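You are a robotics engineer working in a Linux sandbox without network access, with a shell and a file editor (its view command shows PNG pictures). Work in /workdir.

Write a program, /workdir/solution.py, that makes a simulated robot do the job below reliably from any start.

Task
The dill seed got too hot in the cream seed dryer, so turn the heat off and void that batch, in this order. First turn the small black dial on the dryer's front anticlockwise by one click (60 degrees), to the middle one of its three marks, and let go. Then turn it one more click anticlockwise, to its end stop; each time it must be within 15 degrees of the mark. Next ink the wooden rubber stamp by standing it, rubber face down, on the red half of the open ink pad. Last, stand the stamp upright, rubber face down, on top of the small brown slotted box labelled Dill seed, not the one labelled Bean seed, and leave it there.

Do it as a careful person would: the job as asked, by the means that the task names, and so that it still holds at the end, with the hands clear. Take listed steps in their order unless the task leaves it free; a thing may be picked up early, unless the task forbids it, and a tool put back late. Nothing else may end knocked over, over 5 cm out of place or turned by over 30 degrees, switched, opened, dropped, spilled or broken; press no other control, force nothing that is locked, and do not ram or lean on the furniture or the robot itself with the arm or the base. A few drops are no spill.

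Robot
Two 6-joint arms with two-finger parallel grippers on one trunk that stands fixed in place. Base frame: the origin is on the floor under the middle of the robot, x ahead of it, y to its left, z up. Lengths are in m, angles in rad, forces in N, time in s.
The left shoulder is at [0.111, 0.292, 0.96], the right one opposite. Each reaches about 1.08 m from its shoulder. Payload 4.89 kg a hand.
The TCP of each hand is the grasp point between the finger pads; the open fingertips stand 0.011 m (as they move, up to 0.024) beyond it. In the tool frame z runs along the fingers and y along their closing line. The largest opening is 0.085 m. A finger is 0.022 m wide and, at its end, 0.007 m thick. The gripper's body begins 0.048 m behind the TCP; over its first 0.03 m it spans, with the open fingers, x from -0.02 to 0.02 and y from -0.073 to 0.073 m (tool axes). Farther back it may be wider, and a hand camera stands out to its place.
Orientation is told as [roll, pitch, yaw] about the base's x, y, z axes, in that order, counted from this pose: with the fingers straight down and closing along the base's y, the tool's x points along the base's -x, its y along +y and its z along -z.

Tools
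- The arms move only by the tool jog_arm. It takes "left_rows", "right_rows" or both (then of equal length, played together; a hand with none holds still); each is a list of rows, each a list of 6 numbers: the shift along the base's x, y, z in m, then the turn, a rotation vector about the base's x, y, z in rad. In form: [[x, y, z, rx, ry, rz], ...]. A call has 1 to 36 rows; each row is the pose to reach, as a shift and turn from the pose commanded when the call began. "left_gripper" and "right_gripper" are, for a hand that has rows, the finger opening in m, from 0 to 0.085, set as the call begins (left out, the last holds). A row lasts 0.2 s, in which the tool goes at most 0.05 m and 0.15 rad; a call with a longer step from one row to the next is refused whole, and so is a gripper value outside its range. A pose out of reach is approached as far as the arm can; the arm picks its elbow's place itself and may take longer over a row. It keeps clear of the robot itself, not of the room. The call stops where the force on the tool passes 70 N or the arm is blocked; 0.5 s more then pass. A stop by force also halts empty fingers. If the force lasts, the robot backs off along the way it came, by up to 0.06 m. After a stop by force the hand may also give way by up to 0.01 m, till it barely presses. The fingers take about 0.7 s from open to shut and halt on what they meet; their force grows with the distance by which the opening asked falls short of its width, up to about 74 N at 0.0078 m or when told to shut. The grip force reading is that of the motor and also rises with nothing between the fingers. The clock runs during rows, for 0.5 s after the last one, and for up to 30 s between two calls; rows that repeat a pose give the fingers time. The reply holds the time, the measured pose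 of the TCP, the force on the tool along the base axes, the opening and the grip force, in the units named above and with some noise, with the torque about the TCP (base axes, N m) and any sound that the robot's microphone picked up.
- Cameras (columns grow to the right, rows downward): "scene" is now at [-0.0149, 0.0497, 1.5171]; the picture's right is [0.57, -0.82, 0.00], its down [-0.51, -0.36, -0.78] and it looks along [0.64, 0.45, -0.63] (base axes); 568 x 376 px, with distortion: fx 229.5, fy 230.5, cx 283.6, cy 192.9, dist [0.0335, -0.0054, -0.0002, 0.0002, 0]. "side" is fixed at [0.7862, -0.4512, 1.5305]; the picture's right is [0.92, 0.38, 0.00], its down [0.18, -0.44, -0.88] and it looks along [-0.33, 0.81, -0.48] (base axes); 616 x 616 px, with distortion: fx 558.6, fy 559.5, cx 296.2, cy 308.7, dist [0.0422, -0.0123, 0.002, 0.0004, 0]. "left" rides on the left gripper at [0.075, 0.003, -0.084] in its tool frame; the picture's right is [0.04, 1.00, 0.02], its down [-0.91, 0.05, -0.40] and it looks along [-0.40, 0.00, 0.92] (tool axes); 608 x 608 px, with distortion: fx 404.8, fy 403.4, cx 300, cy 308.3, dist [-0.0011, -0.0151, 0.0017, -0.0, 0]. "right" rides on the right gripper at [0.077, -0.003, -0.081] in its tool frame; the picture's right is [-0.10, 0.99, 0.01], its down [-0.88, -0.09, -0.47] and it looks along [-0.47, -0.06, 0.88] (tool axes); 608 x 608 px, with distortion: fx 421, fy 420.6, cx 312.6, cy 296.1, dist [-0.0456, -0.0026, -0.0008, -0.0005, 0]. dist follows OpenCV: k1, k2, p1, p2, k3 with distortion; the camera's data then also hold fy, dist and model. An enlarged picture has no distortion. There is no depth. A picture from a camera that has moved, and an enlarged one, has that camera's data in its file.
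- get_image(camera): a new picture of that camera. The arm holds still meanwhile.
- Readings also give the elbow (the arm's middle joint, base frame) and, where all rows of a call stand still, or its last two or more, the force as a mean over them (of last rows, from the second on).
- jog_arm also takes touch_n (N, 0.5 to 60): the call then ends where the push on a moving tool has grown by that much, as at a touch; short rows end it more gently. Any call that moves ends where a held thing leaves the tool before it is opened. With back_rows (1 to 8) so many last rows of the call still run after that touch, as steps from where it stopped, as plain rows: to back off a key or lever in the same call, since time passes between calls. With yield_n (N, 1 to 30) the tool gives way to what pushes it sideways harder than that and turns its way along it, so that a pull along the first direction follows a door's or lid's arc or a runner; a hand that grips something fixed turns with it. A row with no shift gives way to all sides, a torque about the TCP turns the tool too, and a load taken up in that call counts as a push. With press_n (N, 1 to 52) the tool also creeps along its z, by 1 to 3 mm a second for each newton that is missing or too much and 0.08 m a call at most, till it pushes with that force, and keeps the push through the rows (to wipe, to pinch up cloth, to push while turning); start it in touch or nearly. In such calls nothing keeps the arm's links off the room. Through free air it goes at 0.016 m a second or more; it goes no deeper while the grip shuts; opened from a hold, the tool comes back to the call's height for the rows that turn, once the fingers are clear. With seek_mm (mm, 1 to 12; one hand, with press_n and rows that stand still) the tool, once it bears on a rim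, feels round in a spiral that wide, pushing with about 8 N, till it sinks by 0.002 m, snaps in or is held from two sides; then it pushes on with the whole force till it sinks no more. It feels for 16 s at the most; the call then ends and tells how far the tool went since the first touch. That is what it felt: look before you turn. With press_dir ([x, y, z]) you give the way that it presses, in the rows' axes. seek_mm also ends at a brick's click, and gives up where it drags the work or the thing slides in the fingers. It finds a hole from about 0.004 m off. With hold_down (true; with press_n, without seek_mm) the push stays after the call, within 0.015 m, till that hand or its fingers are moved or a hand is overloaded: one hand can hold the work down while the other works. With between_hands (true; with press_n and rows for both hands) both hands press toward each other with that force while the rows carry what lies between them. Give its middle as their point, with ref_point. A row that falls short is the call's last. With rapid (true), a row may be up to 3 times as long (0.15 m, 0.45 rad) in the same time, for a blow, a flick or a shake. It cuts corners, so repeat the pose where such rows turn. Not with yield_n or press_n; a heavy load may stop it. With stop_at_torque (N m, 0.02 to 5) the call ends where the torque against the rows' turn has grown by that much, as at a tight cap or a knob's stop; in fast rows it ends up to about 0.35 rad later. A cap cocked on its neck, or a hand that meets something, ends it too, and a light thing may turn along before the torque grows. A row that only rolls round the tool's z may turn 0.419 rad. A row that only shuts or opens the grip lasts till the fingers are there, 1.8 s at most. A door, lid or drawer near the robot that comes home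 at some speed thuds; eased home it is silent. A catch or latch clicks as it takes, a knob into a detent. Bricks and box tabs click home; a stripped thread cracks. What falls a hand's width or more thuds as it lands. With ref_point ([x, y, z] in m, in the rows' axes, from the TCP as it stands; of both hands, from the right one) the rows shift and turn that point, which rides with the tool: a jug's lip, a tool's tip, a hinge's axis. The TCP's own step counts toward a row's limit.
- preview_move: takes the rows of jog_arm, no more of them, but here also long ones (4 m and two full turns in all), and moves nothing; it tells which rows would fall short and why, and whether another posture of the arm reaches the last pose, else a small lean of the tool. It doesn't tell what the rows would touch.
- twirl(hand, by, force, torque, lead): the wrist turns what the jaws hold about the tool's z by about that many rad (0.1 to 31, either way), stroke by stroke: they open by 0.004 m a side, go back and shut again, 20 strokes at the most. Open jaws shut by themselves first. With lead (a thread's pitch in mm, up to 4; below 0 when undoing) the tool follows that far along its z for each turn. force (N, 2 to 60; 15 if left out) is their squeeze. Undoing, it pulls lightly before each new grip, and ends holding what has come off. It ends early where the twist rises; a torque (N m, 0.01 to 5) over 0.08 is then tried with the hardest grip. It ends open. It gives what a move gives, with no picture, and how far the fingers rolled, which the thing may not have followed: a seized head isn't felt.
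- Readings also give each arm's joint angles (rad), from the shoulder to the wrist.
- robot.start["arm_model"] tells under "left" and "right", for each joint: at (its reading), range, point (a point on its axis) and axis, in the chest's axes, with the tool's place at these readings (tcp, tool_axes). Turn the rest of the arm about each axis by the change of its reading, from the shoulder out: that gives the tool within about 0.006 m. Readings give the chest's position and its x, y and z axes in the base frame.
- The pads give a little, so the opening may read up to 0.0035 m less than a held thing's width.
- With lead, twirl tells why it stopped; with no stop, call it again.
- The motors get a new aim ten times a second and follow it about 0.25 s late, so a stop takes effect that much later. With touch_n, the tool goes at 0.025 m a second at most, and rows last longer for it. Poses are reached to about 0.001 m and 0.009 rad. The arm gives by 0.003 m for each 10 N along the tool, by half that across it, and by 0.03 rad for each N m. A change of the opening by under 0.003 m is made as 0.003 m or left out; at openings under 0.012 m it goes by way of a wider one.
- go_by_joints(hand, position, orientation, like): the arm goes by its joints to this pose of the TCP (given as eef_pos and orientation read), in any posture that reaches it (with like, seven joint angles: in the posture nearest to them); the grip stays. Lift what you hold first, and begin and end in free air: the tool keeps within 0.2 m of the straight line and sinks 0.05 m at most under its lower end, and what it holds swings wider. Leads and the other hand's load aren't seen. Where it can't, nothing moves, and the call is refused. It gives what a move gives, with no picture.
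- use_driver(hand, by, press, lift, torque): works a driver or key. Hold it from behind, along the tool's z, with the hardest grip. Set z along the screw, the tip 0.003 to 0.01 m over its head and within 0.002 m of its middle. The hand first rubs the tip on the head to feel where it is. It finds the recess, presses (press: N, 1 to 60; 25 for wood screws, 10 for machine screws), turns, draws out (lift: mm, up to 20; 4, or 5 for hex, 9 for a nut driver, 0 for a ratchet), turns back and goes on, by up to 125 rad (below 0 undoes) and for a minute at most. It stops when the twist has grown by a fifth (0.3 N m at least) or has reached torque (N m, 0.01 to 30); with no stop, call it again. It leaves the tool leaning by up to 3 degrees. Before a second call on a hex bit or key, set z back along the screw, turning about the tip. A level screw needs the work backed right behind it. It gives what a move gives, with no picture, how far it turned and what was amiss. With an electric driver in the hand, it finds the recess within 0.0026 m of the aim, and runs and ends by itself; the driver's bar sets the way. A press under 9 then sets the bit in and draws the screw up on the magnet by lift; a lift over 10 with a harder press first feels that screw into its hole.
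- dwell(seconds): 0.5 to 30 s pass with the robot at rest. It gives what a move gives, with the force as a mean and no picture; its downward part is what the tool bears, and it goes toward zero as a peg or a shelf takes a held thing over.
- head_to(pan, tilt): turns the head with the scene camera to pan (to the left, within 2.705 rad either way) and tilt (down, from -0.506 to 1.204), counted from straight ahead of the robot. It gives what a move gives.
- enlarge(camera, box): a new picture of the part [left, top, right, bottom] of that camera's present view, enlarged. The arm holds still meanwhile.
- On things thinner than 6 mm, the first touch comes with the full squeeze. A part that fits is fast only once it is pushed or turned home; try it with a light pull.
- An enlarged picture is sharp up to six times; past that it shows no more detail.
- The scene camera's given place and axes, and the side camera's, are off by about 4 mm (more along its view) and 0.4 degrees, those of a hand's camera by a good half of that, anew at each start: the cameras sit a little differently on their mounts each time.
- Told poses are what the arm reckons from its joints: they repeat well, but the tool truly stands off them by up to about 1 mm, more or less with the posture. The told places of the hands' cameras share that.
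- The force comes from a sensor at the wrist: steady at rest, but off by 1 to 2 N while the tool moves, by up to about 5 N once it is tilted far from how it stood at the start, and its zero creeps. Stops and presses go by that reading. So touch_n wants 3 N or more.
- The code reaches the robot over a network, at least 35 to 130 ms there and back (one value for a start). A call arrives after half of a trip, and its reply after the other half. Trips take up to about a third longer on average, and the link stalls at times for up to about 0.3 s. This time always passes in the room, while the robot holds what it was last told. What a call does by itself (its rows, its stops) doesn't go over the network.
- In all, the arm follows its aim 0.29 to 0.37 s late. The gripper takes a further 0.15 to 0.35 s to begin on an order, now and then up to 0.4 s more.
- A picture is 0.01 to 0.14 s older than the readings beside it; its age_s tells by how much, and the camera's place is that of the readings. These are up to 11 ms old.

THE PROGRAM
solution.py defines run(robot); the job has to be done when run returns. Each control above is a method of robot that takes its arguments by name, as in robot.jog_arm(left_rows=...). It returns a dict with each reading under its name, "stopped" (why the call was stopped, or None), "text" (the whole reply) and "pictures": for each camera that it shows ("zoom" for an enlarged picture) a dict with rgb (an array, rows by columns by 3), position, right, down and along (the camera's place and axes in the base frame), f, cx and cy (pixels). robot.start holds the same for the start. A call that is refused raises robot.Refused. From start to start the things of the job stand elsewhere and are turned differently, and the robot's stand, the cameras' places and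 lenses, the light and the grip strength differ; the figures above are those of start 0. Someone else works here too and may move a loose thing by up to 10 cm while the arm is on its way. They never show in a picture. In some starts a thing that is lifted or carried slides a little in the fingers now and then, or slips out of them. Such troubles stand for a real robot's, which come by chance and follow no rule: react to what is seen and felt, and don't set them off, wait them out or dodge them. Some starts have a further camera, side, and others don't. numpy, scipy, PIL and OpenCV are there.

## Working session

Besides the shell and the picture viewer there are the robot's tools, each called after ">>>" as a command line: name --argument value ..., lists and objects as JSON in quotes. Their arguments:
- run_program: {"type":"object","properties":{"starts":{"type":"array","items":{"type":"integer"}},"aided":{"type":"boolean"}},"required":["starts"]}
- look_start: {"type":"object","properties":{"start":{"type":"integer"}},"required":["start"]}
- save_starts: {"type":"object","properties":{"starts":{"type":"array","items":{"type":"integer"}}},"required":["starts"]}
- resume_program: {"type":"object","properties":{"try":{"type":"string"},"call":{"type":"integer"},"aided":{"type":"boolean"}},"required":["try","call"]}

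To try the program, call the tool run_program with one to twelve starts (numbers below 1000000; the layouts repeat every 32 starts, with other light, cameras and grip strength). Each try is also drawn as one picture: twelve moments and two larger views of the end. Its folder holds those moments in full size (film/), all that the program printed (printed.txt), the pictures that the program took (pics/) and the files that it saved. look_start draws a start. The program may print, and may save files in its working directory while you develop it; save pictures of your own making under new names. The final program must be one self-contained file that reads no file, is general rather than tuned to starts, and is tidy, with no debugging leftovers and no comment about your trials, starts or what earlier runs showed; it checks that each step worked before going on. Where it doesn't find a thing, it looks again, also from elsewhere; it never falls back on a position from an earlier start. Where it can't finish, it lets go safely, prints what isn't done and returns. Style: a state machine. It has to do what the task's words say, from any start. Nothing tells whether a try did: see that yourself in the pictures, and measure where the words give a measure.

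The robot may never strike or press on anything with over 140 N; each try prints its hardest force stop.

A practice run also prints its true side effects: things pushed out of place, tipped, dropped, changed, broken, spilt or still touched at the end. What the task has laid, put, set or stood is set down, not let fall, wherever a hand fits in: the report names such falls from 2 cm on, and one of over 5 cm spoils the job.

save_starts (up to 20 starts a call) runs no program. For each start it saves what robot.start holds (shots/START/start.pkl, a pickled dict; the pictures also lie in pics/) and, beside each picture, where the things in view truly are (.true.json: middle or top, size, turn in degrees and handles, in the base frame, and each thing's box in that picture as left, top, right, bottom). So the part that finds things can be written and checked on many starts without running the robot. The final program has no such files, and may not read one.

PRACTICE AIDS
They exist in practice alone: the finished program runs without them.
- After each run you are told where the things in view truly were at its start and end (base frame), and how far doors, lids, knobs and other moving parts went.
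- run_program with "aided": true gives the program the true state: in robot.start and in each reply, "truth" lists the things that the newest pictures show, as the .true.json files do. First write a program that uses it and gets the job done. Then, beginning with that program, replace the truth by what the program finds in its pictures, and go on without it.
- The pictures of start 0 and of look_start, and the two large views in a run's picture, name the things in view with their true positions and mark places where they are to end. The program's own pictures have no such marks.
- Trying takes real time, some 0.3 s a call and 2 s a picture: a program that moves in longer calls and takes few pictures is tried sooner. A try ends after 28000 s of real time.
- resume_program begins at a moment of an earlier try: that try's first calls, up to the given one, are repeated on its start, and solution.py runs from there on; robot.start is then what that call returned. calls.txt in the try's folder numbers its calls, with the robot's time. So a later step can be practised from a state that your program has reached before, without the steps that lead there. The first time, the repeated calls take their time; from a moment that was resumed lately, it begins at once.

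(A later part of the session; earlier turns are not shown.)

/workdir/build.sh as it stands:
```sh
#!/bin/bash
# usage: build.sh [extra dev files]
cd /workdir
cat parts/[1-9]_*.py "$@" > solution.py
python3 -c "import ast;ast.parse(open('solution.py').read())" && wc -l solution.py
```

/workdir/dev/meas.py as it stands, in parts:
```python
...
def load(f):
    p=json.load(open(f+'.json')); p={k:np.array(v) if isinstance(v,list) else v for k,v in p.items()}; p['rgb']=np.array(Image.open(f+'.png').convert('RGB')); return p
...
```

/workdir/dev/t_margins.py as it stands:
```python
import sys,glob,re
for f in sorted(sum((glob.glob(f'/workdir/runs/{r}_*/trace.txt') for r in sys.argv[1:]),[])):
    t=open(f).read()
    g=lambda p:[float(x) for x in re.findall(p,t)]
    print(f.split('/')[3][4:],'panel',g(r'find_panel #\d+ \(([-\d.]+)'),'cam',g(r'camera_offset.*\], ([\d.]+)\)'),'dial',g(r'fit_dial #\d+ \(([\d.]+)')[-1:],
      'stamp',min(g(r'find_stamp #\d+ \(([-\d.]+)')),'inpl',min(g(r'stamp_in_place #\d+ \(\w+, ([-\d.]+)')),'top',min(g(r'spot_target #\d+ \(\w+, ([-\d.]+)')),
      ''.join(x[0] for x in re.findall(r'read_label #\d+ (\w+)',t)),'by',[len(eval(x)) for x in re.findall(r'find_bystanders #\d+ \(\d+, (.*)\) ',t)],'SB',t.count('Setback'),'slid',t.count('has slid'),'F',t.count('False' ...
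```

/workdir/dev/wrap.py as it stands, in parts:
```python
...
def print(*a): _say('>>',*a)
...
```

```bash
cd /workdir && python3 dev/t_margins.py 036 | cut -c1-125; cd dev && cat > t_moved.py <<'E'
import pickle,glob,numpy as np,sys
for f in sorted(glob.glob('/workdir/runs/*/log.pkl')):
    try: L=pickle.load(open(f,'rb'))
    except Exception: continue
    if len(L[0])!=4 or not isinstance(L[0][2],dict) or not L[0][2].get('truth'): continue
    seen={}; out=[]
    for i,(n,k,r,st) in enumerate(L):
        for t in r.get('truth') or []:
            if t['name'] in('ink pad','seed drying box'):
                c=np.array(t['centre'] if 'box' in t['name'] else t.get('top',[0,0,0]))
                s=seen.setdefault(t['name'],[])
                if c.any() and all(np.linalg.norm(c-o)>0.015 for o in s):
                    s.append(c)
                    if len(s)>(2 if 'box' in t['name'] else 1): out.append((i,st,t['name'][-3:],int(1000*min(np.linalg.norm(c-o) for o in s[:-1]))))
    if out: print(f.split('/')[3],out)
E
timeout 550 python3 t_moved.py
```

```text
start64001 panel [0.91] cam [0.83, 0.78] dial [0.75] stamp 0.48 inpl 0.59 top 0.73 DB by [0] SB 0 slid 0 F 0
start64002 panel [0.91] cam [0.85, 0.83] dial [0.75] stamp 0.49 inpl 0.57 top 0.64 BD by [0] SB 0 slid 0 F 0
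start64003 panel [0.33, 0.92] cam [0.81, 0.83] dial [0.73] stamp 0.53 inpl 0.61 top 0.82 BD by [2] SB 0 slid 0 F 0
start64004 panel [0.43, 0.9] cam [0.79, 0.86] dial [0.75] stamp 0.47 inpl 0.56 top 0.82 DB by [0] SB 0 slid 0 F 0
start64005 panel [0.91] cam [0.87, 0.79] dial [0.77] stamp 0.49 inpl 0.58 top 0.83 DB by [1] SB 0 slid 0 F 0
start64006 panel [0.87] cam [0.84, 0.88] dial [0.77] stamp 0.52 inpl 0.62 top 0.78 BD by [2] SB 0 slid 0 F 0
start64007 panel [0.89] cam [0.83, 0.8] dial [0.74] stamp 0.48 inpl 0.48 top 0.8 DB by [0] SB 0 slid 0 F 0
start64008 panel [0.6, 0.91] cam [0.82, 0.86] dial [0.74] stamp 0.52 inpl 0.52 top 0.79 DB by [0] SB 0 slid 0 F 0
start64020 panel [0.78] cam [0.81, 0.83] dial [0.71] stamp 0.52 inpl 0.55 top 0.8 DB by [2] SB 0 slid 0 F 0
start64023 panel [0.9] cam [0.76, 0.86] dial [0.72] stamp 0.54 inpl 0.57 top 0.85 DB by [0] SB 0 slid 0 F 0
start64027 panel [0.84] cam [0.84] dial [0.77] stamp 0.48 inpl 0.52 top 0.82 BD by [0] SB 0 slid 0 F 0
start64028 panel [0.52, 0.9] cam [0.72, 0.85] dial [0.73] stamp 0.48 inpl 0.53 top 0.8 DB by [2] SB 0 slid 0 F 0
010_start71 [(62, 'pick_stamp', 'box', 79)]
011_start70 [(84, 'carry_stamp', 'pad', 30)]
031_start163 [(75, None, 'box', 82)]
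```

```bash
cd /workdir/dev && python3 - <<'E'
import pickle,numpy as np
for f,a,b in (('010_start71',56,70),('031_start163',66,76)):
    L=pickle.load(open(f'/workdir/runs/{f}/log.pkl','rb'))
    for i in range(a,b):
        n,k,r,st=L[i]
        tr=[(t['name'][-3:],np.round(np.array(t['centre'])[:2]*1000).astype(int).tolist(),t.get('yaw')) for t in r.get('truth') or [] if t['name'] in('seed drying box','rubber stamp')]
        if tr: print(i,n,st,r.get('clock'),r.get('right_eef_pos'),tr)
    print()
E
tail -2 ../runs/010_start71/printed.txt; ls -d ../runs/*start71 ../runs/*start163
```

```text
56 jog_arm check_stamp 139.1 [0.6512, -0.0761, 1.0519] [('amp', [665, -122], -77.0), ('box', [738, -63], -100.0), ('box', [716, 78], -89.0)]
57 get_image check_stamp None None [('amp', [665, -122], -77.0), ('box', [738, -63], -100.0), ('box', [716, 78], -89.0)]
58 jog_arm check_stamp 142.8 [0.6534, -0.168, 1.0518] [('amp', [665, -122], -77.0), ('box', [738, -63], -100.0), ('box', [716, 78], -89.0)]
59 get_image check_stamp None None [('amp', [665, -122], -77.0), ('box', [738, -63], -100.0), ('box', [716, 78], -89.0)]
60 jog_arm pick_stamp 149.4 [0.6639, -0.1219, 0.9776] [('amp', [665, -122], -77.0), ('box', [738, -63], -100.0), ('box', [716, 78], -89.0)]
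61 get_image pick_stamp None None [('amp', [665, -122], -77.0), ('box', [738, -63], -100.0), ('box', [716, 78], -89.0)]
62 jog_arm pick_stamp 153.3 [0.6646, -0.1216, 0.9271] [('amp', [665, -122], -77.0), ('box', [815, -83], -102.0), ('box', [716, 78], -89.0)]
63 get_image pick_stamp None None [('amp', [665, -122], -77.0), ('box', [815, -83], -102.0), ('box', [716, 78], -89.0)]
64 jog_arm pick_stamp 155.3 [0.6647, -0.1216, 0.9274] [('amp', [665, -121], -77.0), ('box', [815, -83], -102.0), ('box', [716, 78], -89.0)]
65 jog_arm carry_stamp 159.9 [0.7421, -0.1953, 0.9755] [('amp', [742, -196], -87.0), ('box', [815, -83], -102.0), ('box', [716, 78], -89.0)]
66 get_image check_load None None [('amp', [742, -196], -87.0), ('box', [815, -83], -102.0), ('box', [716, 78], -89.0)]
67 jog_arm carry_stamp 164.7 [0.8196, -0.2669, 0.9765] [('amp', [820, -267], -100.0), ('box', [815, -83], -102.0), ('box', [716, 78], -89.0)]
68 get_image check_load None None [('amp', [820, -267], -100.0), ('box', [815, -83], -102.0), ('box', [716, 78], -89.0)]
69 get_image find_target None None [('amp', [820, -267], -100.0), ('box', [815, -83], -102.0), ('box', [716, 78], -89.0)]

66 jog_arm None 144.1 [0.7199, -0.2073, 0.9687] [('amp', [720, -207], 89.0), ('box', [722, -108], -15.0), ('box', [694, 6], -84.0)]
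67 jog_arm None 146.8 [0.7202, -0.2072, 0.8983] [('amp', [720, -207], 89.0), ('box', [722, -108], -15.0), ('box', [694, 6], -84.0)]
68 jog_arm None 149.1 [0.7201, -0.2073, 0.898] [('amp', [720, -207], 89.0), ('box', [722, -108], -15.0), ('box', [694, 6], -84.0)]
69 jog_arm None 153.6 [0.7201, -0.2073, 0.9389] [('amp', [720, -207], 89.0), ('box', [722, -108], -15.0), ('box', [694, 6], -84.0)]
70 jog_arm None 159.0 [0.72, -0.2066, 0.8972] [('amp', [720, -206], 89.0), ('box', [722, -108], -15.0), ('box', [694, 6], -84.0)]
71 jog_arm None 160.7 [0.7199, -0.2066, 0.8972] [('amp', [720, -206], 89.0), ('box', [722, -108], -15.0), ('box', [694, 6], -84.0)]
72 jog_arm None 162.8 [0.7204, -0.2065, 0.9782] [('amp', [720, -206], 89.0), ('box', [722, -108], -15.0), ('box', [694, 6], -84.0)]
73 get_image None None None [('amp', [720, -206], 89.0), ('box', [722, -108], -15.0), ('box', [694, 6], -84.0)]
74 jog_arm None 164.8 [0.7195, -0.2069, 0.9813] [('amp', [720, -206], 89.0), ('box', [722, -108], -15.0), ('box', [694, 6], -84.0)]
75 jog_arm None 167.3 [0.7199, -0.2054, 0.9115] [('amp', [720, -206], 89.0), ('box', [796, -144], -15.0), ('box', [694, 6], -84.0)]

MOVED 39
The job is done. cpu 94
../runs/009_start71
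../runs/010_start71
../runs/018_start163
../runs/019_start163
../runs/020_start163
../runs/021_start163
../runs/025_start163
../runs/031_start163
```

```bash
cd /workdir && ./build.sh && python3 - <<'E'
import ast,re,collections
s=open('solution.py').read(); t=ast.parse(s)
print('long',[i+1 for i,l in enumerate(s.split('\n')) if len(l)>105], 'trail',[i+1 for i,l in enumerate(s.split('\n')) if l!=l.rstrip()])
loads=collections.Counter([n.id for n in ast.walk(t) if isinstance(n,ast.Name) and isinstance(n.ctx,ast.Load)]+[n.attr for n in ast.walk(t) if isinstance(n,ast.Attribute) and isinstance(n.ctx,ast.Load)])
defs={n.name for n in ast.walk(t) if isinstance(n,(ast.FunctionDef,ast.ClassDef))}|{n.id for n in ast.walk(t) if isinstance(n,ast.Name) and isinstance(n.ctx,ast.Store)}|{n.attr for n in ast.walk(t) if isinstance(n,ast.Attribute) and isinstance(n.ctx,ast.Store)}
print('unused',sorted(d for d in defs if not loads[d] and not loads[d.upper()] and not d.startswith('_')))
for f in ast.walk(t):
    if isinstance(f,ast.FunctionDef):
        used={n.id for n in ast.walk(f) if isinstance(n,ast.Name) and isinstance(n.ctx,ast.Load)}
        st={n.id for n in ast.walk(f) if isinstance(n,ast.Name) and isinstance(n.ctx,ast.Store)}|{a.arg for a in f.args.args}
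        if st-used-{'_','self'}: print(f.name,st-used-{'_','self'})
print([l.strip() for l in s.split('\n') if re.search(r'\bopen\(|truth|pickle|imwrite|debug|trial run|earlier',l)])
E
cat > dev/gone.py <<'E'


# ---- development: the stamp is never seen
def find_stamp(views, middle, half): return None, -1.0
def find_tops(pattern, views, middle, half): return []
E
./build.sh dev/gone.py
```

```text
1596 solution.py
long [] trail []
unused []
[]
1601 solution.py
```

>>> run_program --starts '[16]' --aided true

```text
start 16: the program ran to its end; ended at 205 s after 131 calls; force stops 0; side effects: none; picture: runs/037_start16/film.png
truly, at the start (base frame, m): seed dryer heat dial middle [0.252, 0.777, 1.108], turned to 60.0 degrees (shut -60.0, open 60.0); rubber stamp middle [0.631, 0.35, 0.895], turned 35.0 degrees; ink pad top [0.677, 0.177, 0.87], turned 41.0 degrees; seed drying box middle [0.546, 0.41, 0.871], turned -73.0 degrees; seed dryer start key middle [0.395, 0.63, 1.108], slid to -0.0 (shut 0.0, open 0.003); seed dryer door middle [0.336, 0.708, 0.968], turned to 0.0 degrees (shut 0.0, open 100.0); seed drying box middle [0.416, 0.486, 0.871], turned -47.0 degrees
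truly, at the end (base frame, m): seed dryer heat dial middle [0.252, 0.777, 1.108], turned to -59.6 degrees (shut -60.0, open 60.0); rubber stamp middle [0.631, 0.35, 0.895], turned 35.0 degrees; ink pad top [0.677, 0.177, 0.87], turned 41.0 degrees; seed drying box middle [0.546, 0.41, 0.871], turned -73.0 degrees; seed dryer start key middle [0.395, 0.63, 1.108], slid to -0.0 (shut 0.0, open 0.003); seed dryer door middle [0.336, 0.708, 0.968], turned to 0.0 degrees (shut 0.0, open 100.0); seed dryer middle [0.434, 0.802, 0.998], turned -47.0 degrees; seed drying box middle [0.416, 0.486, 0.871], turned -47.0 degrees
truly, parts that move: seed dryer heat dial turns from -60 (shut) to 60 (open) degrees: 60 at the start, -59.6 to 60 on the way, -59.6 at the end; seed dryer start key slides from 0 (shut) to 3 (open) mm: -0 at the start, -0 to -0 on the way, -0 at the end; seed dryer door turns from 0 (shut) to 100 (open) degrees: 0 at the start, 0 to 0 on the way, 0 at the end; disc polisher start key slides from 0 (shut) to 3 (open) mm: -0 at the start, -0 to -0 on the way, -0 at the end; disc polisher lid turns from 0 (shut) to 95 (open) degrees: -0 at the start, -0 to -0 on the way, -0 at the end; tape eraser erase key slides from 0 (shut) to 3 (open) mm: -0 at the start, -0 to -0 on the way, -0 at the end; badge press arm turns from 0 (shut) to 32 (open) degrees: -0 at the start, -0 to -0 on the way, -0 at the end
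Done: turn the dial to its middle mark.
Done: turn the dial to its end stop.
Setback in SURVEY_BENCH: the stamp, the ink pad and the boxes are not all to be seen
Setback in SURVEY_BENCH: the stamp, the ink pad and the boxes are not all to be seen
Setback in SURVEY_BENCH: the stamp, the ink pad and the boxes are not all to be seen
Setback in SURVEY_BENCH: the stamp, the ink pad and the boxes are not all to be seen
Not done: ink the stamp on the pad; stand the stamp on the Dill seed box.
```

```bash
cd /workdir && ./build.sh && tail -4 solution.py && grep -c development solution.py; md5sum solution.py; cp solution.py dev/solution_run038.py
```

```text
1596 solution.py


def run(robot):
    Job(robot).run()
0
37632a0862adf97f85f30978afd1f5e6  solution.py
```

>>> run_program --starts '[900000,900003,900005,900012,900016,900019,900020,900021,900024,900027,900029,900031]'

```text
start 900000: the program ran to its end; ended at 290 s after 107 calls; force stops 0; side effects: none; picture: runs/038_start900000/film.png
truly, at the start (base frame, m): seed dryer heat dial middle [0.318, 0.793, 1.112], turned to 60.0 degrees (shut -60.0, open 60.0); rubber stamp middle [0.62, 0.302, 0.899], turned -43.0 degrees; ink pad top [0.745, 0.149, 0.874], turned -39.0 degrees; seed drying box middle [0.631, 0.423, 0.875], turned 79.0 degrees; seed dryer start key middle [0.46, 0.646, 1.112], slid to -0.0 (shut 0.0, open 0.003)
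truly, at the end (base frame, m): seed dryer heat dial middle [0.317, 0.793, 1.112], turned to -60.0 degrees (shut -60.0, open 60.0); rubber stamp middle [0.631, 0.423, 0.929], turned -103.0 degrees; ink pad top [0.745, 0.149, 0.874], turned -39.0 degrees; seed drying box middle [0.631, 0.423, 0.875], turned 79.0 degrees; seed dryer start key middle [0.46, 0.646, 1.112], slid to -0.0 (shut 0.0, open 0.003); seed dryer door middle [0.401, 0.724, 0.972], turned to 0.0 degrees (shut 0.0, open 100.0); seed dryer middle [0.499, 0.818, 1.002], turned -47.0 degrees; seed drying box middle [0.481, 0.502, 0.875], turned -47.0 degrees
truly, parts that move: seed dryer heat dial turns from -60 (shut) to 60 (open) degrees: 60 at the start, -60 to 60 on the way, -60 at the end; seed dryer start key slides from 0 (shut) to 3 (open) mm: -0 at the start, -0 to -0 on the way, -0 at the end; seed dryer door turns from 0 (shut) to 100 (open) degrees: 0 at the start, 0 to 0 on the way, 0 at the end; disc polisher start key slides from 0 (shut) to 3 (open) mm: -0 at the start, -0 to -0 on the way, -0 at the end; disc polisher lid turns from 0 (shut) to 95 (open) degrees: -0 at the start, -0 to -0 on the way, -0 at the end; tape eraser erase key slides from 0 (shut) to 3 (open) mm: -0 at the start, -0 to -0 on the way, -0 at the end; badge press arm turns from 0 (shut) to 32 (open) degrees: -0 at the start, -0 to -0 on the way, -0 at the end
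Done: turn the dial to its middle mark.
Done: turn the dial to its end stop.
Done: ink the stamp on the pad.
Done: stand the stamp on the Dill seed box.
The job is done.

start 900003: the program ran to its end; ended at 297 s after 112 calls; force stops 0; side effects: none; picture: runs/038_start900003/film.png
truly, at the start (base frame, m): seed dryer heat dial middle [0.736, 0.337, 1.106], turned to 60.0 degrees (shut -60.0, open 60.0); rubber stamp middle [0.726, -0.213, 0.893], turned 90.0 degrees; ink pad top [0.707, -0.415, 0.868], turned -16.0 degrees; seed drying box middle [0.722, -0.108, 0.869], turned -15.0 degrees; seed dryer start key middle [0.763, 0.133, 1.106], slid to -0.0 (shut 0.0, open 0.003)
truly, at the end (base frame, m): seed dryer heat dial middle [0.736, 0.337, 1.106], turned to -60.0 degrees (shut -60.0, open 60.0); rubber stamp middle [0.723, -0.109, 0.923], turned 166.0 degrees; ink pad top [0.707, -0.415, 0.868], turned -16.0 degrees; seed drying box middle [0.722, -0.108, 0.869], turned -15.0 degrees
truly, parts that move: seed dryer heat dial turns from -60 (shut) to 60 (open) degrees: 60 at the start, -60 to 60 on the way, -60 at the end; seed dryer start key slides from 0 (shut) to 3 (open) mm: -0 at the start, -0 to -0 on the way, -0 at the end; seed dryer door turns from 0 (shut) to 100 (open) degrees: 0 at the start, 0 to 0 on the way, 0 at the end; disc polisher start key slides from 0 (shut) to 3 (open) mm: -0 at the start, -0 to -0 on the way, -0 at the end; disc polisher lid turns from 0 (shut) to 95 (open) degrees: -0 at the start, -0 to -0 on the way, -0 at the end; tape eraser erase key slides from 0 (shut) to 3 (open) mm: -0 at the start, -0 to -0 on the way, -0 at the end; badge press arm turns from 0 (shut) to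 32 (open) degrees: -0 at the start, -0 to -0 on the way, -0 at the end
Done: turn the dial to its middle mark.
Done: turn the dial to its end stop.
Done: ink the stamp on the pad.
Done: stand the stamp on the Dill seed box.
The job is done.

start 900005: the program ran to its end; ended at 295 s after 107 calls; force stops 0; side effects: none; picture: runs/038_start900005/film.png
truly, at the start (base frame, m): seed dryer heat dial middle [0.824, -0.187, 1.102], turned to 60.0 degrees (shut -60.0, open 60.0); rubber stamp middle [0.424, -0.582, 0.889], turned 71.0 degrees; ink pad top [0.328, -0.717, 0.864], turned -41.0 degrees; seed drying box middle [0.492, -0.469, 0.865], turned 153.0 degrees; seed dryer start key middle [0.692, -0.344, 1.102], slid to -0.0 (shut 0.0, open 0.003)
truly, at the end (base frame, m): seed dryer heat dial middle [0.824, -0.187, 1.102], turned to -60.0 degrees (shut -60.0, open 60.0); rubber stamp middle [0.492, -0.468, 0.919], turned 153.0 degrees; ink pad top [0.328, -0.717, 0.864], turned -41.0 degrees; seed drying box middle [0.492, -0.469, 0.865], turned 153.0 degrees; seed dryer start key middle [0.692, -0.344, 1.102], slid to -0.0 (shut 0.0, open 0.003)
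truly, parts that move: seed dryer heat dial turns from -60 (shut) to 60 (open) degrees: 60 at the start, -60 to 60 on the way, -60 at the end; seed dryer start key slides from 0 (shut) to 3 (open) mm: -0 at the start, -0 to -0 on the way, -0 at the end; seed dryer door turns from 0 (shut) to 100 (open) degrees: 0 at the start, 0 to 0 on the way, 0 at the end; disc polisher start key slides from 0 (shut) to 3 (open) mm: -0 at the start, -0 to -0 on the way, -0 at the end; disc polisher lid turns from 0 (shut) to 95 (open) degrees: -0 at the start, -0 to -0 on the way, -0 at the end; tape eraser erase key slides from 0 (shut) to 3 (open) mm: -0 at the start, -0 to -0 on the way, -0 at the end; badge press arm turns from 0 (shut) to 32 (open) degrees: -0 at the start, -0 to -0 on the way, -0 at the end
Done: turn the dial to its middle mark.
Done: turn the dial to its end stop.
Done: ink the stamp on the pad.
Done: stand the stamp on the Dill seed box.
The job is done.

start 900012: the program ran to its end; ended at 300 s after 109 calls; force stops 0; side effects: none; picture: runs/038_start900012/film.png
truly, at the start (base frame, m): seed dryer heat dial middle [0.764, 0.424, 1.112], turned to 60.0 degrees (shut -60.0, open 60.0); rubber stamp middle [0.735, -0.131, 0.899], turned -70.0 degrees; ink pad top [0.711, -0.334, 0.874], turned 37.0 degrees; seed drying box middle [0.739, -0.026, 0.875], turned 12.0 degrees
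truly, at the end (base frame, m): seed dryer heat dial middle [0.764, 0.424, 1.112], turned to -60.0 degrees (shut -60.0, open 60.0); rubber stamp middle [0.74, -0.026, 0.929], turned -169.0 degrees; ink pad top [0.711, -0.334, 0.874], turned 37.0 degrees; seed drying box middle [0.739, -0.026, 0.875], turned 12.0 degrees
truly, parts that move: seed dryer heat dial turns from -60 (shut) to 60 (open) degrees: 60 at the start, -60 to 60 on the way, -60 at the end; seed dryer start key slides from 0 (shut) to 3 (open) mm: -0 at the start, -0 to -0 on the way, -0 at the end; seed dryer door turns from 0 (shut) to 100 (open) degrees: 0 at the start, 0 to 0 on the way, 0 at the end; disc polisher start key slides from 0 (shut) to 3 (open) mm: -0 at the start, -0 to -0 on the way, -0 at the end; disc polisher lid turns from 0 (shut) to 95 (open) degrees: -0 at the start, -0 to -0 on the way, -0 at the end; tape eraser erase key slides from 0 (shut) to 3 (open) mm: -0 at the start, -0 to -0 on the way, -0 at the end; badge press arm turns from 0 (shut) to 32 (open) degrees: -0 at the start, -0 to -0 on the way, -0 at the end
Done: turn the dial to its middle mark.
Done: turn the dial to its end stop.
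Done: ink the stamp on the pad.
Done: stand the stamp on the Dill seed box.
The job is done.

start 900016: the program ran to its end; ended at 289 s after 108 calls; force stops 0; side effects: none; picture: runs/038_start900016/film.png
truly, at the start (base frame, m): seed dryer heat dial middle [0.252, 0.777, 1.108], turned to 60.0 degrees (shut -60.0, open 60.0); rubber stamp middle [0.631, 0.35, 0.895], turned 35.0 degrees; ink pad top [0.677, 0.177, 0.87], turned 41.0 degrees; seed drying box middle [0.546, 0.41, 0.871], turned -73.0 degrees; seed dryer start key middle [0.395, 0.63, 1.108], slid to -0.0 (shut 0.0, open 0.003); seed drying box middle [0.416, 0.486, 0.871], turned -47.0 degrees; seed dryer door middle [0.336, 0.708, 0.968], turned to 0.0 degrees (shut 0.0, open 100.0)
truly, at the end (base frame, m): seed dryer heat dial middle [0.252, 0.777, 1.108], turned to -59.4 degrees (shut -60.0, open 60.0); rubber stamp middle [0.545, 0.41, 0.925], turned 107.0 degrees; ink pad top [0.677, 0.177, 0.87], turned 41.0 degrees; seed drying box middle [0.546, 0.41, 0.871], turned -73.0 degrees; seed dryer start key middle [0.395, 0.63, 1.108], slid to -0.0 (shut 0.0, open 0.003); seed dryer door middle [0.336, 0.708, 0.968], turned to 0.0 degrees (shut 0.0, open 100.0); seed dryer middle [0.434, 0.802, 0.998], turned -47.0 degrees; seed drying box middle [0.416, 0.486, 0.871], turned -47.0 degrees
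truly, parts that move: seed dryer heat dial turns from -60 (shut) to 60 (open) degrees: 60 at the start, -59.4 to 60 on the way, -59.4 at the end; seed dryer start key slides from 0 (shut) to 3 (open) mm: -0 at the start, -0 to -0 on the way, -0 at the end; seed dryer door turns from 0 (shut) to 100 (open) degrees: 0 at the start, 0 to 0 on the way, 0 at the end; disc polisher start key slides from 0 (shut) to 3 (open) mm: -0 at the start, -0 to -0 on the way, -0 at the end; disc polisher lid turns from 0 (shut) to 95 (open) degrees: -0 at the start, -0 to -0 on the way, -0 at the end; tape eraser erase key slides from 0 (shut) to 3 (open) mm: -0 at the start, -0 to -0 on the way, -0 at the end; badge press arm turns from 0 (shut) to 32 (open) degrees: -0 at the start, -0 to -0 on the way, -0 at the end
Done: turn the dial to its middle mark.
Done: turn the dial to its end stop.
Done: ink the stamp on the pad.
Done: stand the stamp on the Dill seed box.
The job is done.

start 900019: the program ran to its end; ended at 306 s after 109 calls; force stops 0; side effects: none; picture: runs/038_start900019/film.png
truly, at the start (base frame, m): seed dryer heat dial middle [0.274, 0.84, 1.106], turned to 60.0 degrees (shut -60.0, open 60.0); rubber stamp middle [0.677, 0.442, 0.893], turned 156.0 degrees; ink pad top [0.699, 0.201, 0.868], turned -34.0 degrees; seed drying box middle [0.578, 0.509, 0.869], turned 148.0 degrees
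truly, at the end (base frame, m): seed dryer heat dial middle [0.274, 0.84, 1.106], turned to -59.7 degrees (shut -60.0, open 60.0); rubber stamp middle [0.578, 0.508, 0.923], turned 148.0 degrees; ink pad top [0.699, 0.201, 0.868], turned -34.0 degrees; seed drying box middle [0.578, 0.509, 0.869], turned 148.0 degrees; seed dryer start key middle [0.422, 0.698, 1.106], slid to -0.0 (shut 0.0, open 0.003); seed dryer door middle [0.36, 0.774, 0.966], turned to 0.0 degrees (shut 0.0, open 100.0); seed drying box middle [0.448, 0.555, 0.869], turned -45.0 degrees; seed dryer middle [0.455, 0.871, 0.996], turned -45.0 degrees
truly, parts that move: seed dryer heat dial turns from -60 (shut) to 60 (open) degrees: 60 at the start, -59.7 to 60 on the way, -59.7 at the end; seed dryer start key slides from 0 (shut) to 3 (open) mm: -0 at the start, -0 to -0 on the way, -0 at the end; seed dryer door turns from 0 (shut) to 100 (open) degrees: 0 at the start, 0 to 0 on the way, 0 at the end; disc polisher start key slides from 0 (shut) to 3 (open) mm: -0 at the start, -0 to -0 on the way, -0 at the end; disc polisher lid turns from 0 (shut) to 95 (open) degrees: -0 at the start, -0 to -0 on the way, -0 at the end; tape eraser erase key slides from 0 (shut) to 3 (open) mm: -0 at the start, -0 to -0 on the way, -0 at the end; badge press arm turns from 0 (shut) to 32 (open) degrees: -0 at the start, -0 to -0 on the way, -0 at the end
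Done: turn the dial to its middle mark.
Done: turn the dial to its end stop.
Done: ink the stamp on the pad.
Done: stand the stamp on the Dill seed box.
The job is done.

start 900020: the program ran to its end; ended at 307 s after 111 calls; force stops 0; side effects: none; picture: runs/038_start900020/film.png
truly, at the start (base frame, m): seed dryer heat dial middle [0.654, 0.492, 1.119], turned to 60.0 degrees (shut -60.0, open 60.0); rubber stamp middle [0.613, -0.091, 0.906], turned -71.0 degrees; ink pad top [0.695, -0.257, 0.881], turned 53.0 degrees; seed drying box middle [0.709, 0.027, 0.882], turned 36.0 degrees
truly, at the end (base frame, m): seed dryer heat dial middle [0.654, 0.492, 1.119], turned to -59.9 degrees (shut -60.0, open 60.0); rubber stamp middle [0.708, 0.03, 0.936], turned -144.0 degrees; ink pad top [0.695, -0.257, 0.881], turned 53.0 degrees; seed drying box middle [0.709, 0.027, 0.882], turned 36.0 degrees; seed dryer start key middle [0.684, 0.289, 1.119], slid to -0.0 (shut 0.0, open 0.003)
truly, parts that move: seed dryer heat dial turns from -60 (shut) to 60 (open) degrees: 60 at the start, -59.9 to 60 on the way, -59.9 at the end; seed dryer start key slides from 0 (shut) to 3 (open) mm: -0 at the start, -0 to -0 on the way, -0 at the end; seed dryer door turns from 0 (shut) to 100 (open) degrees: 0 at the start, 0 to 0 on the way, 0 at the end; disc polisher start key slides from 0 (shut) to 3 (open) mm: -0 at the start, -0 to -0 on the way, -0 at the end; disc polisher lid turns from 0 (shut) to 95 (open) degrees: -0 at the start, -0 to -0 on the way, -0 at the end; tape eraser erase key slides from 0 (shut) to 3 (open) mm: -0 at the start, -0 to -0 on the way, -0 at the end; badge press arm turns from 0 (shut) to 32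 (open) degrees: -0 at the start, -0 to -0 on the way, -0 at the end
Done: turn the dial to its middle mark.
Done: turn the dial to its end stop.
Done: ink the stamp on the pad.
Done: stand the stamp on the Dill seed box.
The job is done.

start 900021: the program ran to its end; ended at 264 s after 103 calls; force stops 0; side effects: none; picture: runs/038_start900021/film.png
truly, at the start (base frame, m): seed dryer heat dial middle [0.806, -0.369, 1.12], turned to 60.0 degrees (shut -60.0, open 60.0); rubber stamp middle [0.314, -0.685, 0.907], turned 121.0 degrees; ink pad top [0.273, -0.772, 0.882], turned 148.0 degrees; seed drying box middle [0.433, -0.673, 0.883], turned -83.0 degrees; seed dryer start key middle [0.651, -0.503, 1.12], slid to -0.0 (shut 0.0, open 0.003)
truly, at the end (base frame, m): seed dryer heat dial middle [0.806, -0.369, 1.12], turned to -59.5 degrees (shut -60.0, open 60.0); rubber stamp middle [0.431, -0.674, 0.937], turned 97.0 degrees; ink pad top [0.273, -0.772, 0.882], turned 148.0 degrees; seed drying box middle [0.433, -0.673, 0.883], turned -83.0 degrees; seed dryer start key middle [0.651, -0.503, 1.12], slid to -0.0 (shut 0.0, open 0.003); seed drying box middle [0.506, -0.515, 0.883], turned -141.0 degrees; disc polisher start key middle [0.497, -0.741, 0.91], slid to -0.0 (shut 0.0, open 0.003)
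truly, parts that move: seed dryer heat dial turns from -60 (shut) to 60 (open) degrees: 60 at the start, -59.5 to 60 on the way, -59.5 at the end; seed dryer start key slides from 0 (shut) to 3 (open) mm: -0 at the start, -0 to -0 on the way, -0 at the end; seed dryer door turns from 0 (shut) to 100 (open) degrees: 0 at the start, 0 to 0 on the way, 0 at the end; disc polisher start key slides from 0 (shut) to 3 (open) mm: -0 at the start, -0 to -0 on the way, -0 at the end; disc polisher lid turns from 0 (shut) to 95 (open) degrees: -0 at the start, -0 to -0 on the way, -0 at the end; tape eraser erase key slides from 0 (shut) to 3 (open) mm: -0 at the start, -0 to -0 on the way, -0 at the end; badge press arm turns from 0 (shut) to 32 (open) degrees: -0 at the start, -0 to -0 on the way, -0 at the end
Done: turn the dial to its middle mark.
Done: turn the dial to its end stop.
Done: ink the stamp on the pad.
Done: stand the stamp on the Dill seed box.
The job is done.

start 900024: the program ran to its end; ended at 291 s after 107 calls; force stops 0; side effects: none; picture: runs/038_start900024/film.png
truly, at the start (base frame, m): seed dryer heat dial middle [0.711, 0.36, 1.111], turned to 60.0 degrees (shut -60.0, open 60.0); rubber stamp middle [0.613, -0.269, 0.898], turned 143.0 degrees; ink pad top [0.683, -0.383, 0.873], turned -73.0 degrees; seed drying box middle [0.64, -0.097, 0.874], turned -114.0 degrees
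truly, at the end (base frame, m): seed dryer heat dial middle [0.711, 0.36, 1.111], turned to -59.9 degrees (shut -60.0, open 60.0); rubber stamp middle [0.64, -0.097, 0.928], turned 68.0 degrees; ink pad top [0.683, -0.383, 0.873], turned -73.0 degrees; seed drying box middle [0.64, -0.097, 0.874], turned -114.0 degrees
truly, parts that move: seed dryer heat dial turns from -60 (shut) to 60 (open) degrees: 60 at the start, -59.9 to 60 on the way, -59.9 at the end; seed dryer start key slides from 0 (shut) to 3 (open) mm: -0 at the start, -0 to -0 on the way, -0 at the end; seed dryer door turns from 0 (shut) to 100 (open) degrees: 0 at the start, 0 to 0 on the way, 0 at the end; disc polisher start key slides from 0 (shut) to 3 (open) mm: -0 at the start, -0 to -0 on the way, -0 at the end; disc polisher lid turns from 0 (shut) to 95 (open) degrees: -0 at the start, -0 to -0 on the way, -0 at the end; tape eraser erase key slides from 0 (shut) to 3 (open) mm: -0 at the start, -0 to -0 on the way, -0 at the end; badge press arm turns from 0 (shut) to 32 (open) degrees: -0 at the start, -0 to -0 on the way, -0 at the end
Done: turn the dial to its middle mark.
Done: turn the dial to its end stop.
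Done: ink the stamp on the pad.
Done: stand the stamp on the Dill seed box.
The job is done.

start 900027: the program ran to its end; ended at 296 s after 105 calls; force stops 0; side effects: none; picture: runs/038_start900027/film.png
truly, at the start (base frame, m): seed dryer heat dial middle [0.265, 0.779, 1.119], turned to 60.0 degrees (shut -60.0, open 60.0); rubber stamp middle [0.609, 0.349, 0.906], turned 56.0 degrees; ink pad top [0.685, 0.22, 0.881], turned 116.0 degrees; seed drying box middle [0.523, 0.388, 0.882], turned 23.0 degrees; seed dryer start key middle [0.406, 0.63, 1.119], slid to -0.0 (shut 0.0, open 0.003); seed drying box middle [0.425, 0.486, 0.882], turned -48.0 degrees; seed dryer door middle [0.348, 0.709, 0.979], turned to 0.0 degrees (shut 0.0, open 100.0)
truly, at the end (base frame, m): seed dryer heat dial middle [0.265, 0.779, 1.119], turned to -60.0 degrees (shut -60.0, open 60.0); rubber stamp middle [0.522, 0.389, 0.936], turned -157.0 degrees; ink pad top [0.685, 0.22, 0.881], turned 116.0 degrees; seed drying box middle [0.523, 0.388, 0.882], turned 23.0 degrees; seed dryer start key middle [0.406, 0.63, 1.119], slid to -0.0 (shut 0.0, open 0.003); seed dryer door middle [0.348, 0.709, 0.979], turned to 0.0 degrees (shut 0.0, open 100.0); seed dryer middle [0.448, 0.801, 1.009], turned -48.0 degrees; seed drying box middle [0.425, 0.486, 0.882], turned -48.0 degrees
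truly, parts that move: seed dryer heat dial turns from -60 (shut) to 60 (open) degrees: 60 at the start, -60 to 60 on the way, -60 at the end; seed dryer start key slides from 0 (shut) to 3 (open) mm: -0 at the start, -0 to -0 on the way, -0 at the end; seed dryer door turns from 0 (shut) to 100 (open) degrees: 0 at the start, 0 to 0 on the way, 0 at the end; disc polisher start key slides from 0 (shut) to 3 (open) mm: -0 at the start, -0 to -0 on the way, -0 at the end; disc polisher lid turns from 0 (shut) to 95 (open) degrees: -0 at the start, -0 to -0 on the way, -0 at the end; tape eraser erase key slides from 0 (shut) to 3 (open) mm: -0 at the start, -0 to -0 on the way, -0 at the end; badge press arm turns from 0 (shut) to 32 (open) degrees: -0 at the start, -0 to -0 on the way, -0 at the end
Done: turn the dial to its middle mark.
Done: turn the dial to its end stop.
Done: ink the stamp on the pad.
Done: stand the stamp on the Dill seed box.
The job is done.

start 900029: the program ran to its end; ended at 291 s after 109 calls; force stops 0; side effects: none; picture: runs/038_start900029/film.png
truly, at the start (base frame, m): seed dryer heat dial middle [0.771, 0.283, 1.122], turned to 60.0 degrees (shut -60.0, open 60.0); rubber stamp middle [0.599, -0.299, 0.909], turned -113.0 degrees; ink pad top [0.672, -0.452, 0.884], turned -45.0 degrees; seed drying box middle [0.69, -0.171, 0.885], turned 73.0 degrees; sponge middle [0.774, 0.709, 0.936]
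truly, at the end (base frame, m): seed dryer heat dial middle [0.771, 0.283, 1.122], turned to -60.0 degrees (shut -60.0, open 60.0); rubber stamp middle [0.69, -0.171, 0.939], turned -107.0 degrees; ink pad top [0.672, -0.452, 0.884], turned -45.0 degrees; seed drying box middle [0.69, -0.171, 0.885], turned 73.0 degrees
truly, parts that move: seed dryer heat dial turns from -60 (shut) to 60 (open) degrees: 60 at the start, -60 to 60 on the way, -60 at the end; seed dryer start key slides from 0 (shut) to 3 (open) mm: -0 at the start, -0 to -0 on the way, -0 at the end; seed dryer door turns from 0 (shut) to 100 (open) degrees: 0 at the start, 0 to 0 on the way, 0 at the end; disc polisher start key slides from 0 (shut) to 3 (open) mm: -0 at the start, -0 to -0 on the way, -0 at the end; disc polisher lid turns from 0 (shut) to 95 (open) degrees: -0 at the start, -0 to -0 on the way, -0 at the end; tape eraser erase key slides from 0 (shut) to 3 (open) mm: -0 at the start, -0 to -0 on the way, -0 at the end; badge press arm turns from 0 (shut) to 32 (open) degrees: -0 at the start, -0 to -0 on the way, -0 at the end
Done: turn the dial to its middle mark.
Done: turn the dial to its end stop.
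Done: ink the stamp on the pad.
Done: stand the stamp on the Dill seed box.
The job is done.

start 900031: the program ran to its end; ended at 276 s after 103 calls; force stops 0; side effects: none; picture: runs/038_start900031/film.png
truly, at the start (base frame, m): seed dryer heat dial middle [0.785, -0.23, 1.102], turned to 60.0 degrees (shut -60.0, open 60.0); rubber stamp middle [0.348, -0.628, 0.889], turned 148.0 degrees; ink pad top [0.307, -0.776, 0.864], turned 7.0 degrees; seed drying box middle [0.423, -0.543, 0.865], turned -137.0 degrees; seed dryer start key middle [0.656, -0.388, 1.102], slid to -0.0 (shut 0.0, open 0.003)
truly, at the end (base frame, m): seed dryer heat dial middle [0.785, -0.23, 1.102], turned to -60.0 degrees (shut -60.0, open 60.0); rubber stamp middle [0.423, -0.541, 0.919], turned -138.0 degrees; ink pad top [0.307, -0.776, 0.865], turned 7.0 degrees; seed drying box middle [0.423, -0.543, 0.865], turned -137.0 degrees; seed dryer start key middle [0.656, -0.388, 1.102], slid to -0.0 (shut 0.0, open 0.003); disc polisher start key middle [0.544, -0.649, 0.893], slid to -0.0 (shut 0.0, open 0.003)
truly, parts that move: seed dryer heat dial turns from -60 (shut) to 60 (open) degrees: 60 at the start, -60 to 60 on the way, -60 at the end; seed dryer start key slides from 0 (shut) to 3 (open) mm: -0 at the start, -0 to -0 on the way, -0 at the end; disc polisher start key slides from 0 (shut) to 3 (open) mm: -0 at the start, -0 to -0 on the way, -0 at the end; seed dryer door turns from 0 (shut) to 100 (open) degrees: 0 at the start, 0 to 0 on the way, 0 at the end; disc polisher lid turns from 0 (shut) to 95 (open) degrees: -0 at the start, -0 to -0 on the way, -0 at the end; tape eraser erase key slides from 0 (shut) to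 3 (open) mm: -0 at the start, -0 to -0 on the way, -0 at the end; badge press arm turns from 0 (shut) to 32 (open) degrees: -0 at the start, -0 to -0 on the way, -0 at the end
Done: turn the dial to its middle mark.
Done: turn the dial to its end stop.
Done: ink the stamp on the pad.
Done: stand the stamp on the Dill seed box.
The job is done.
```

View /workdir/runs/038_start900024/film.png

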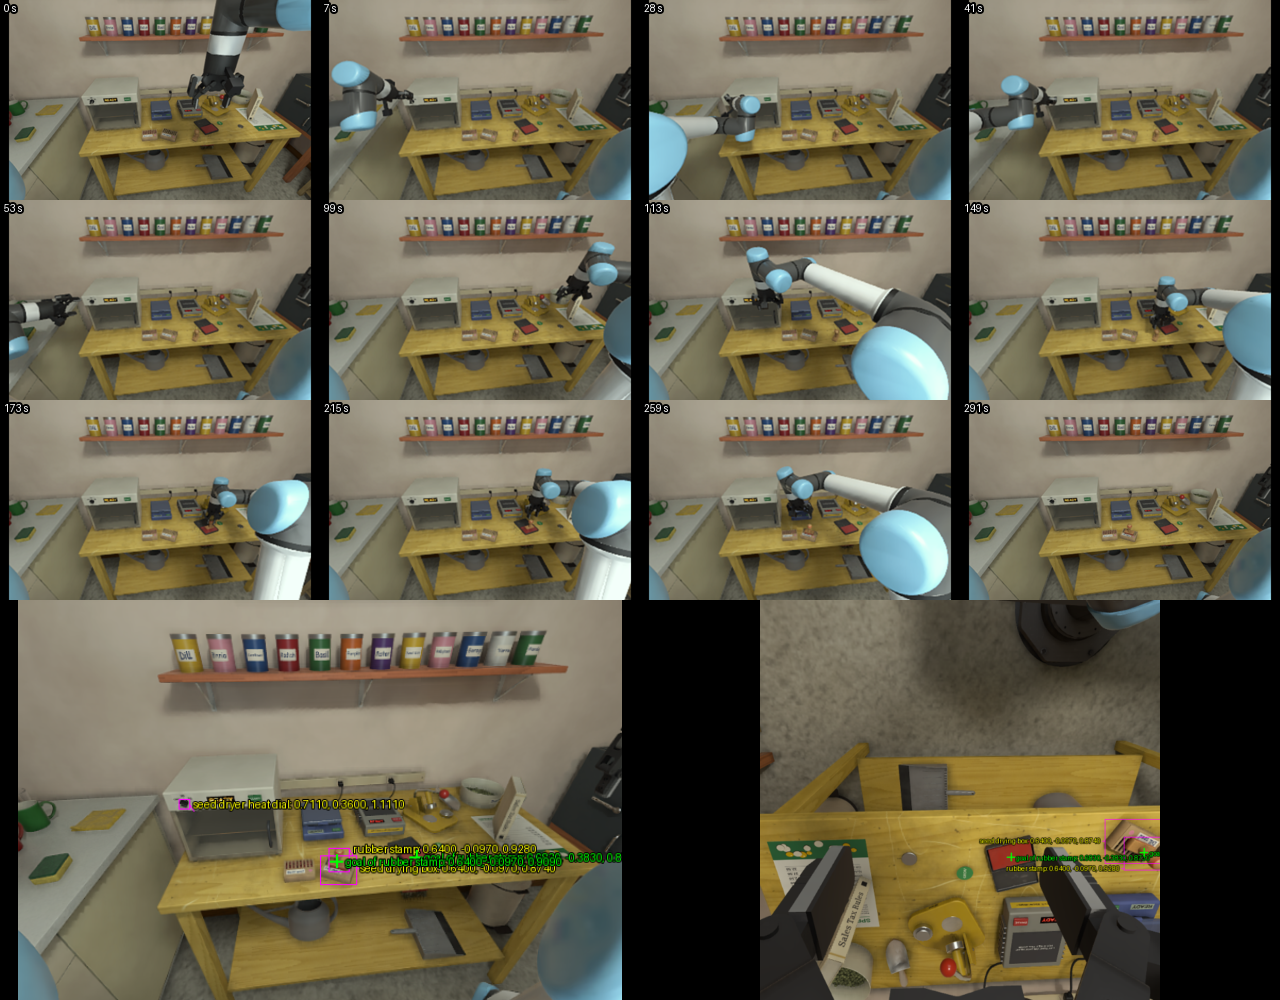

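```bash
cd /workdir && md5sum solution.py runs/038_start900024/solution.py && cat runs/038_*/printed.txt | sort | uniq -c
```

```text
37632a0862adf97f85f30978afd1f5e6  solution.py
37632a0862adf97f85f30978afd1f5e6  runs/038_start900024/solution.py
     12 Done: ink the stamp on the pad.
     12 Done: stand the stamp on the Dill seed box.
     12 Done: turn the dial to its end stop.
     12 Done: turn the dial to its middle mark.
     12 The job is done.
```

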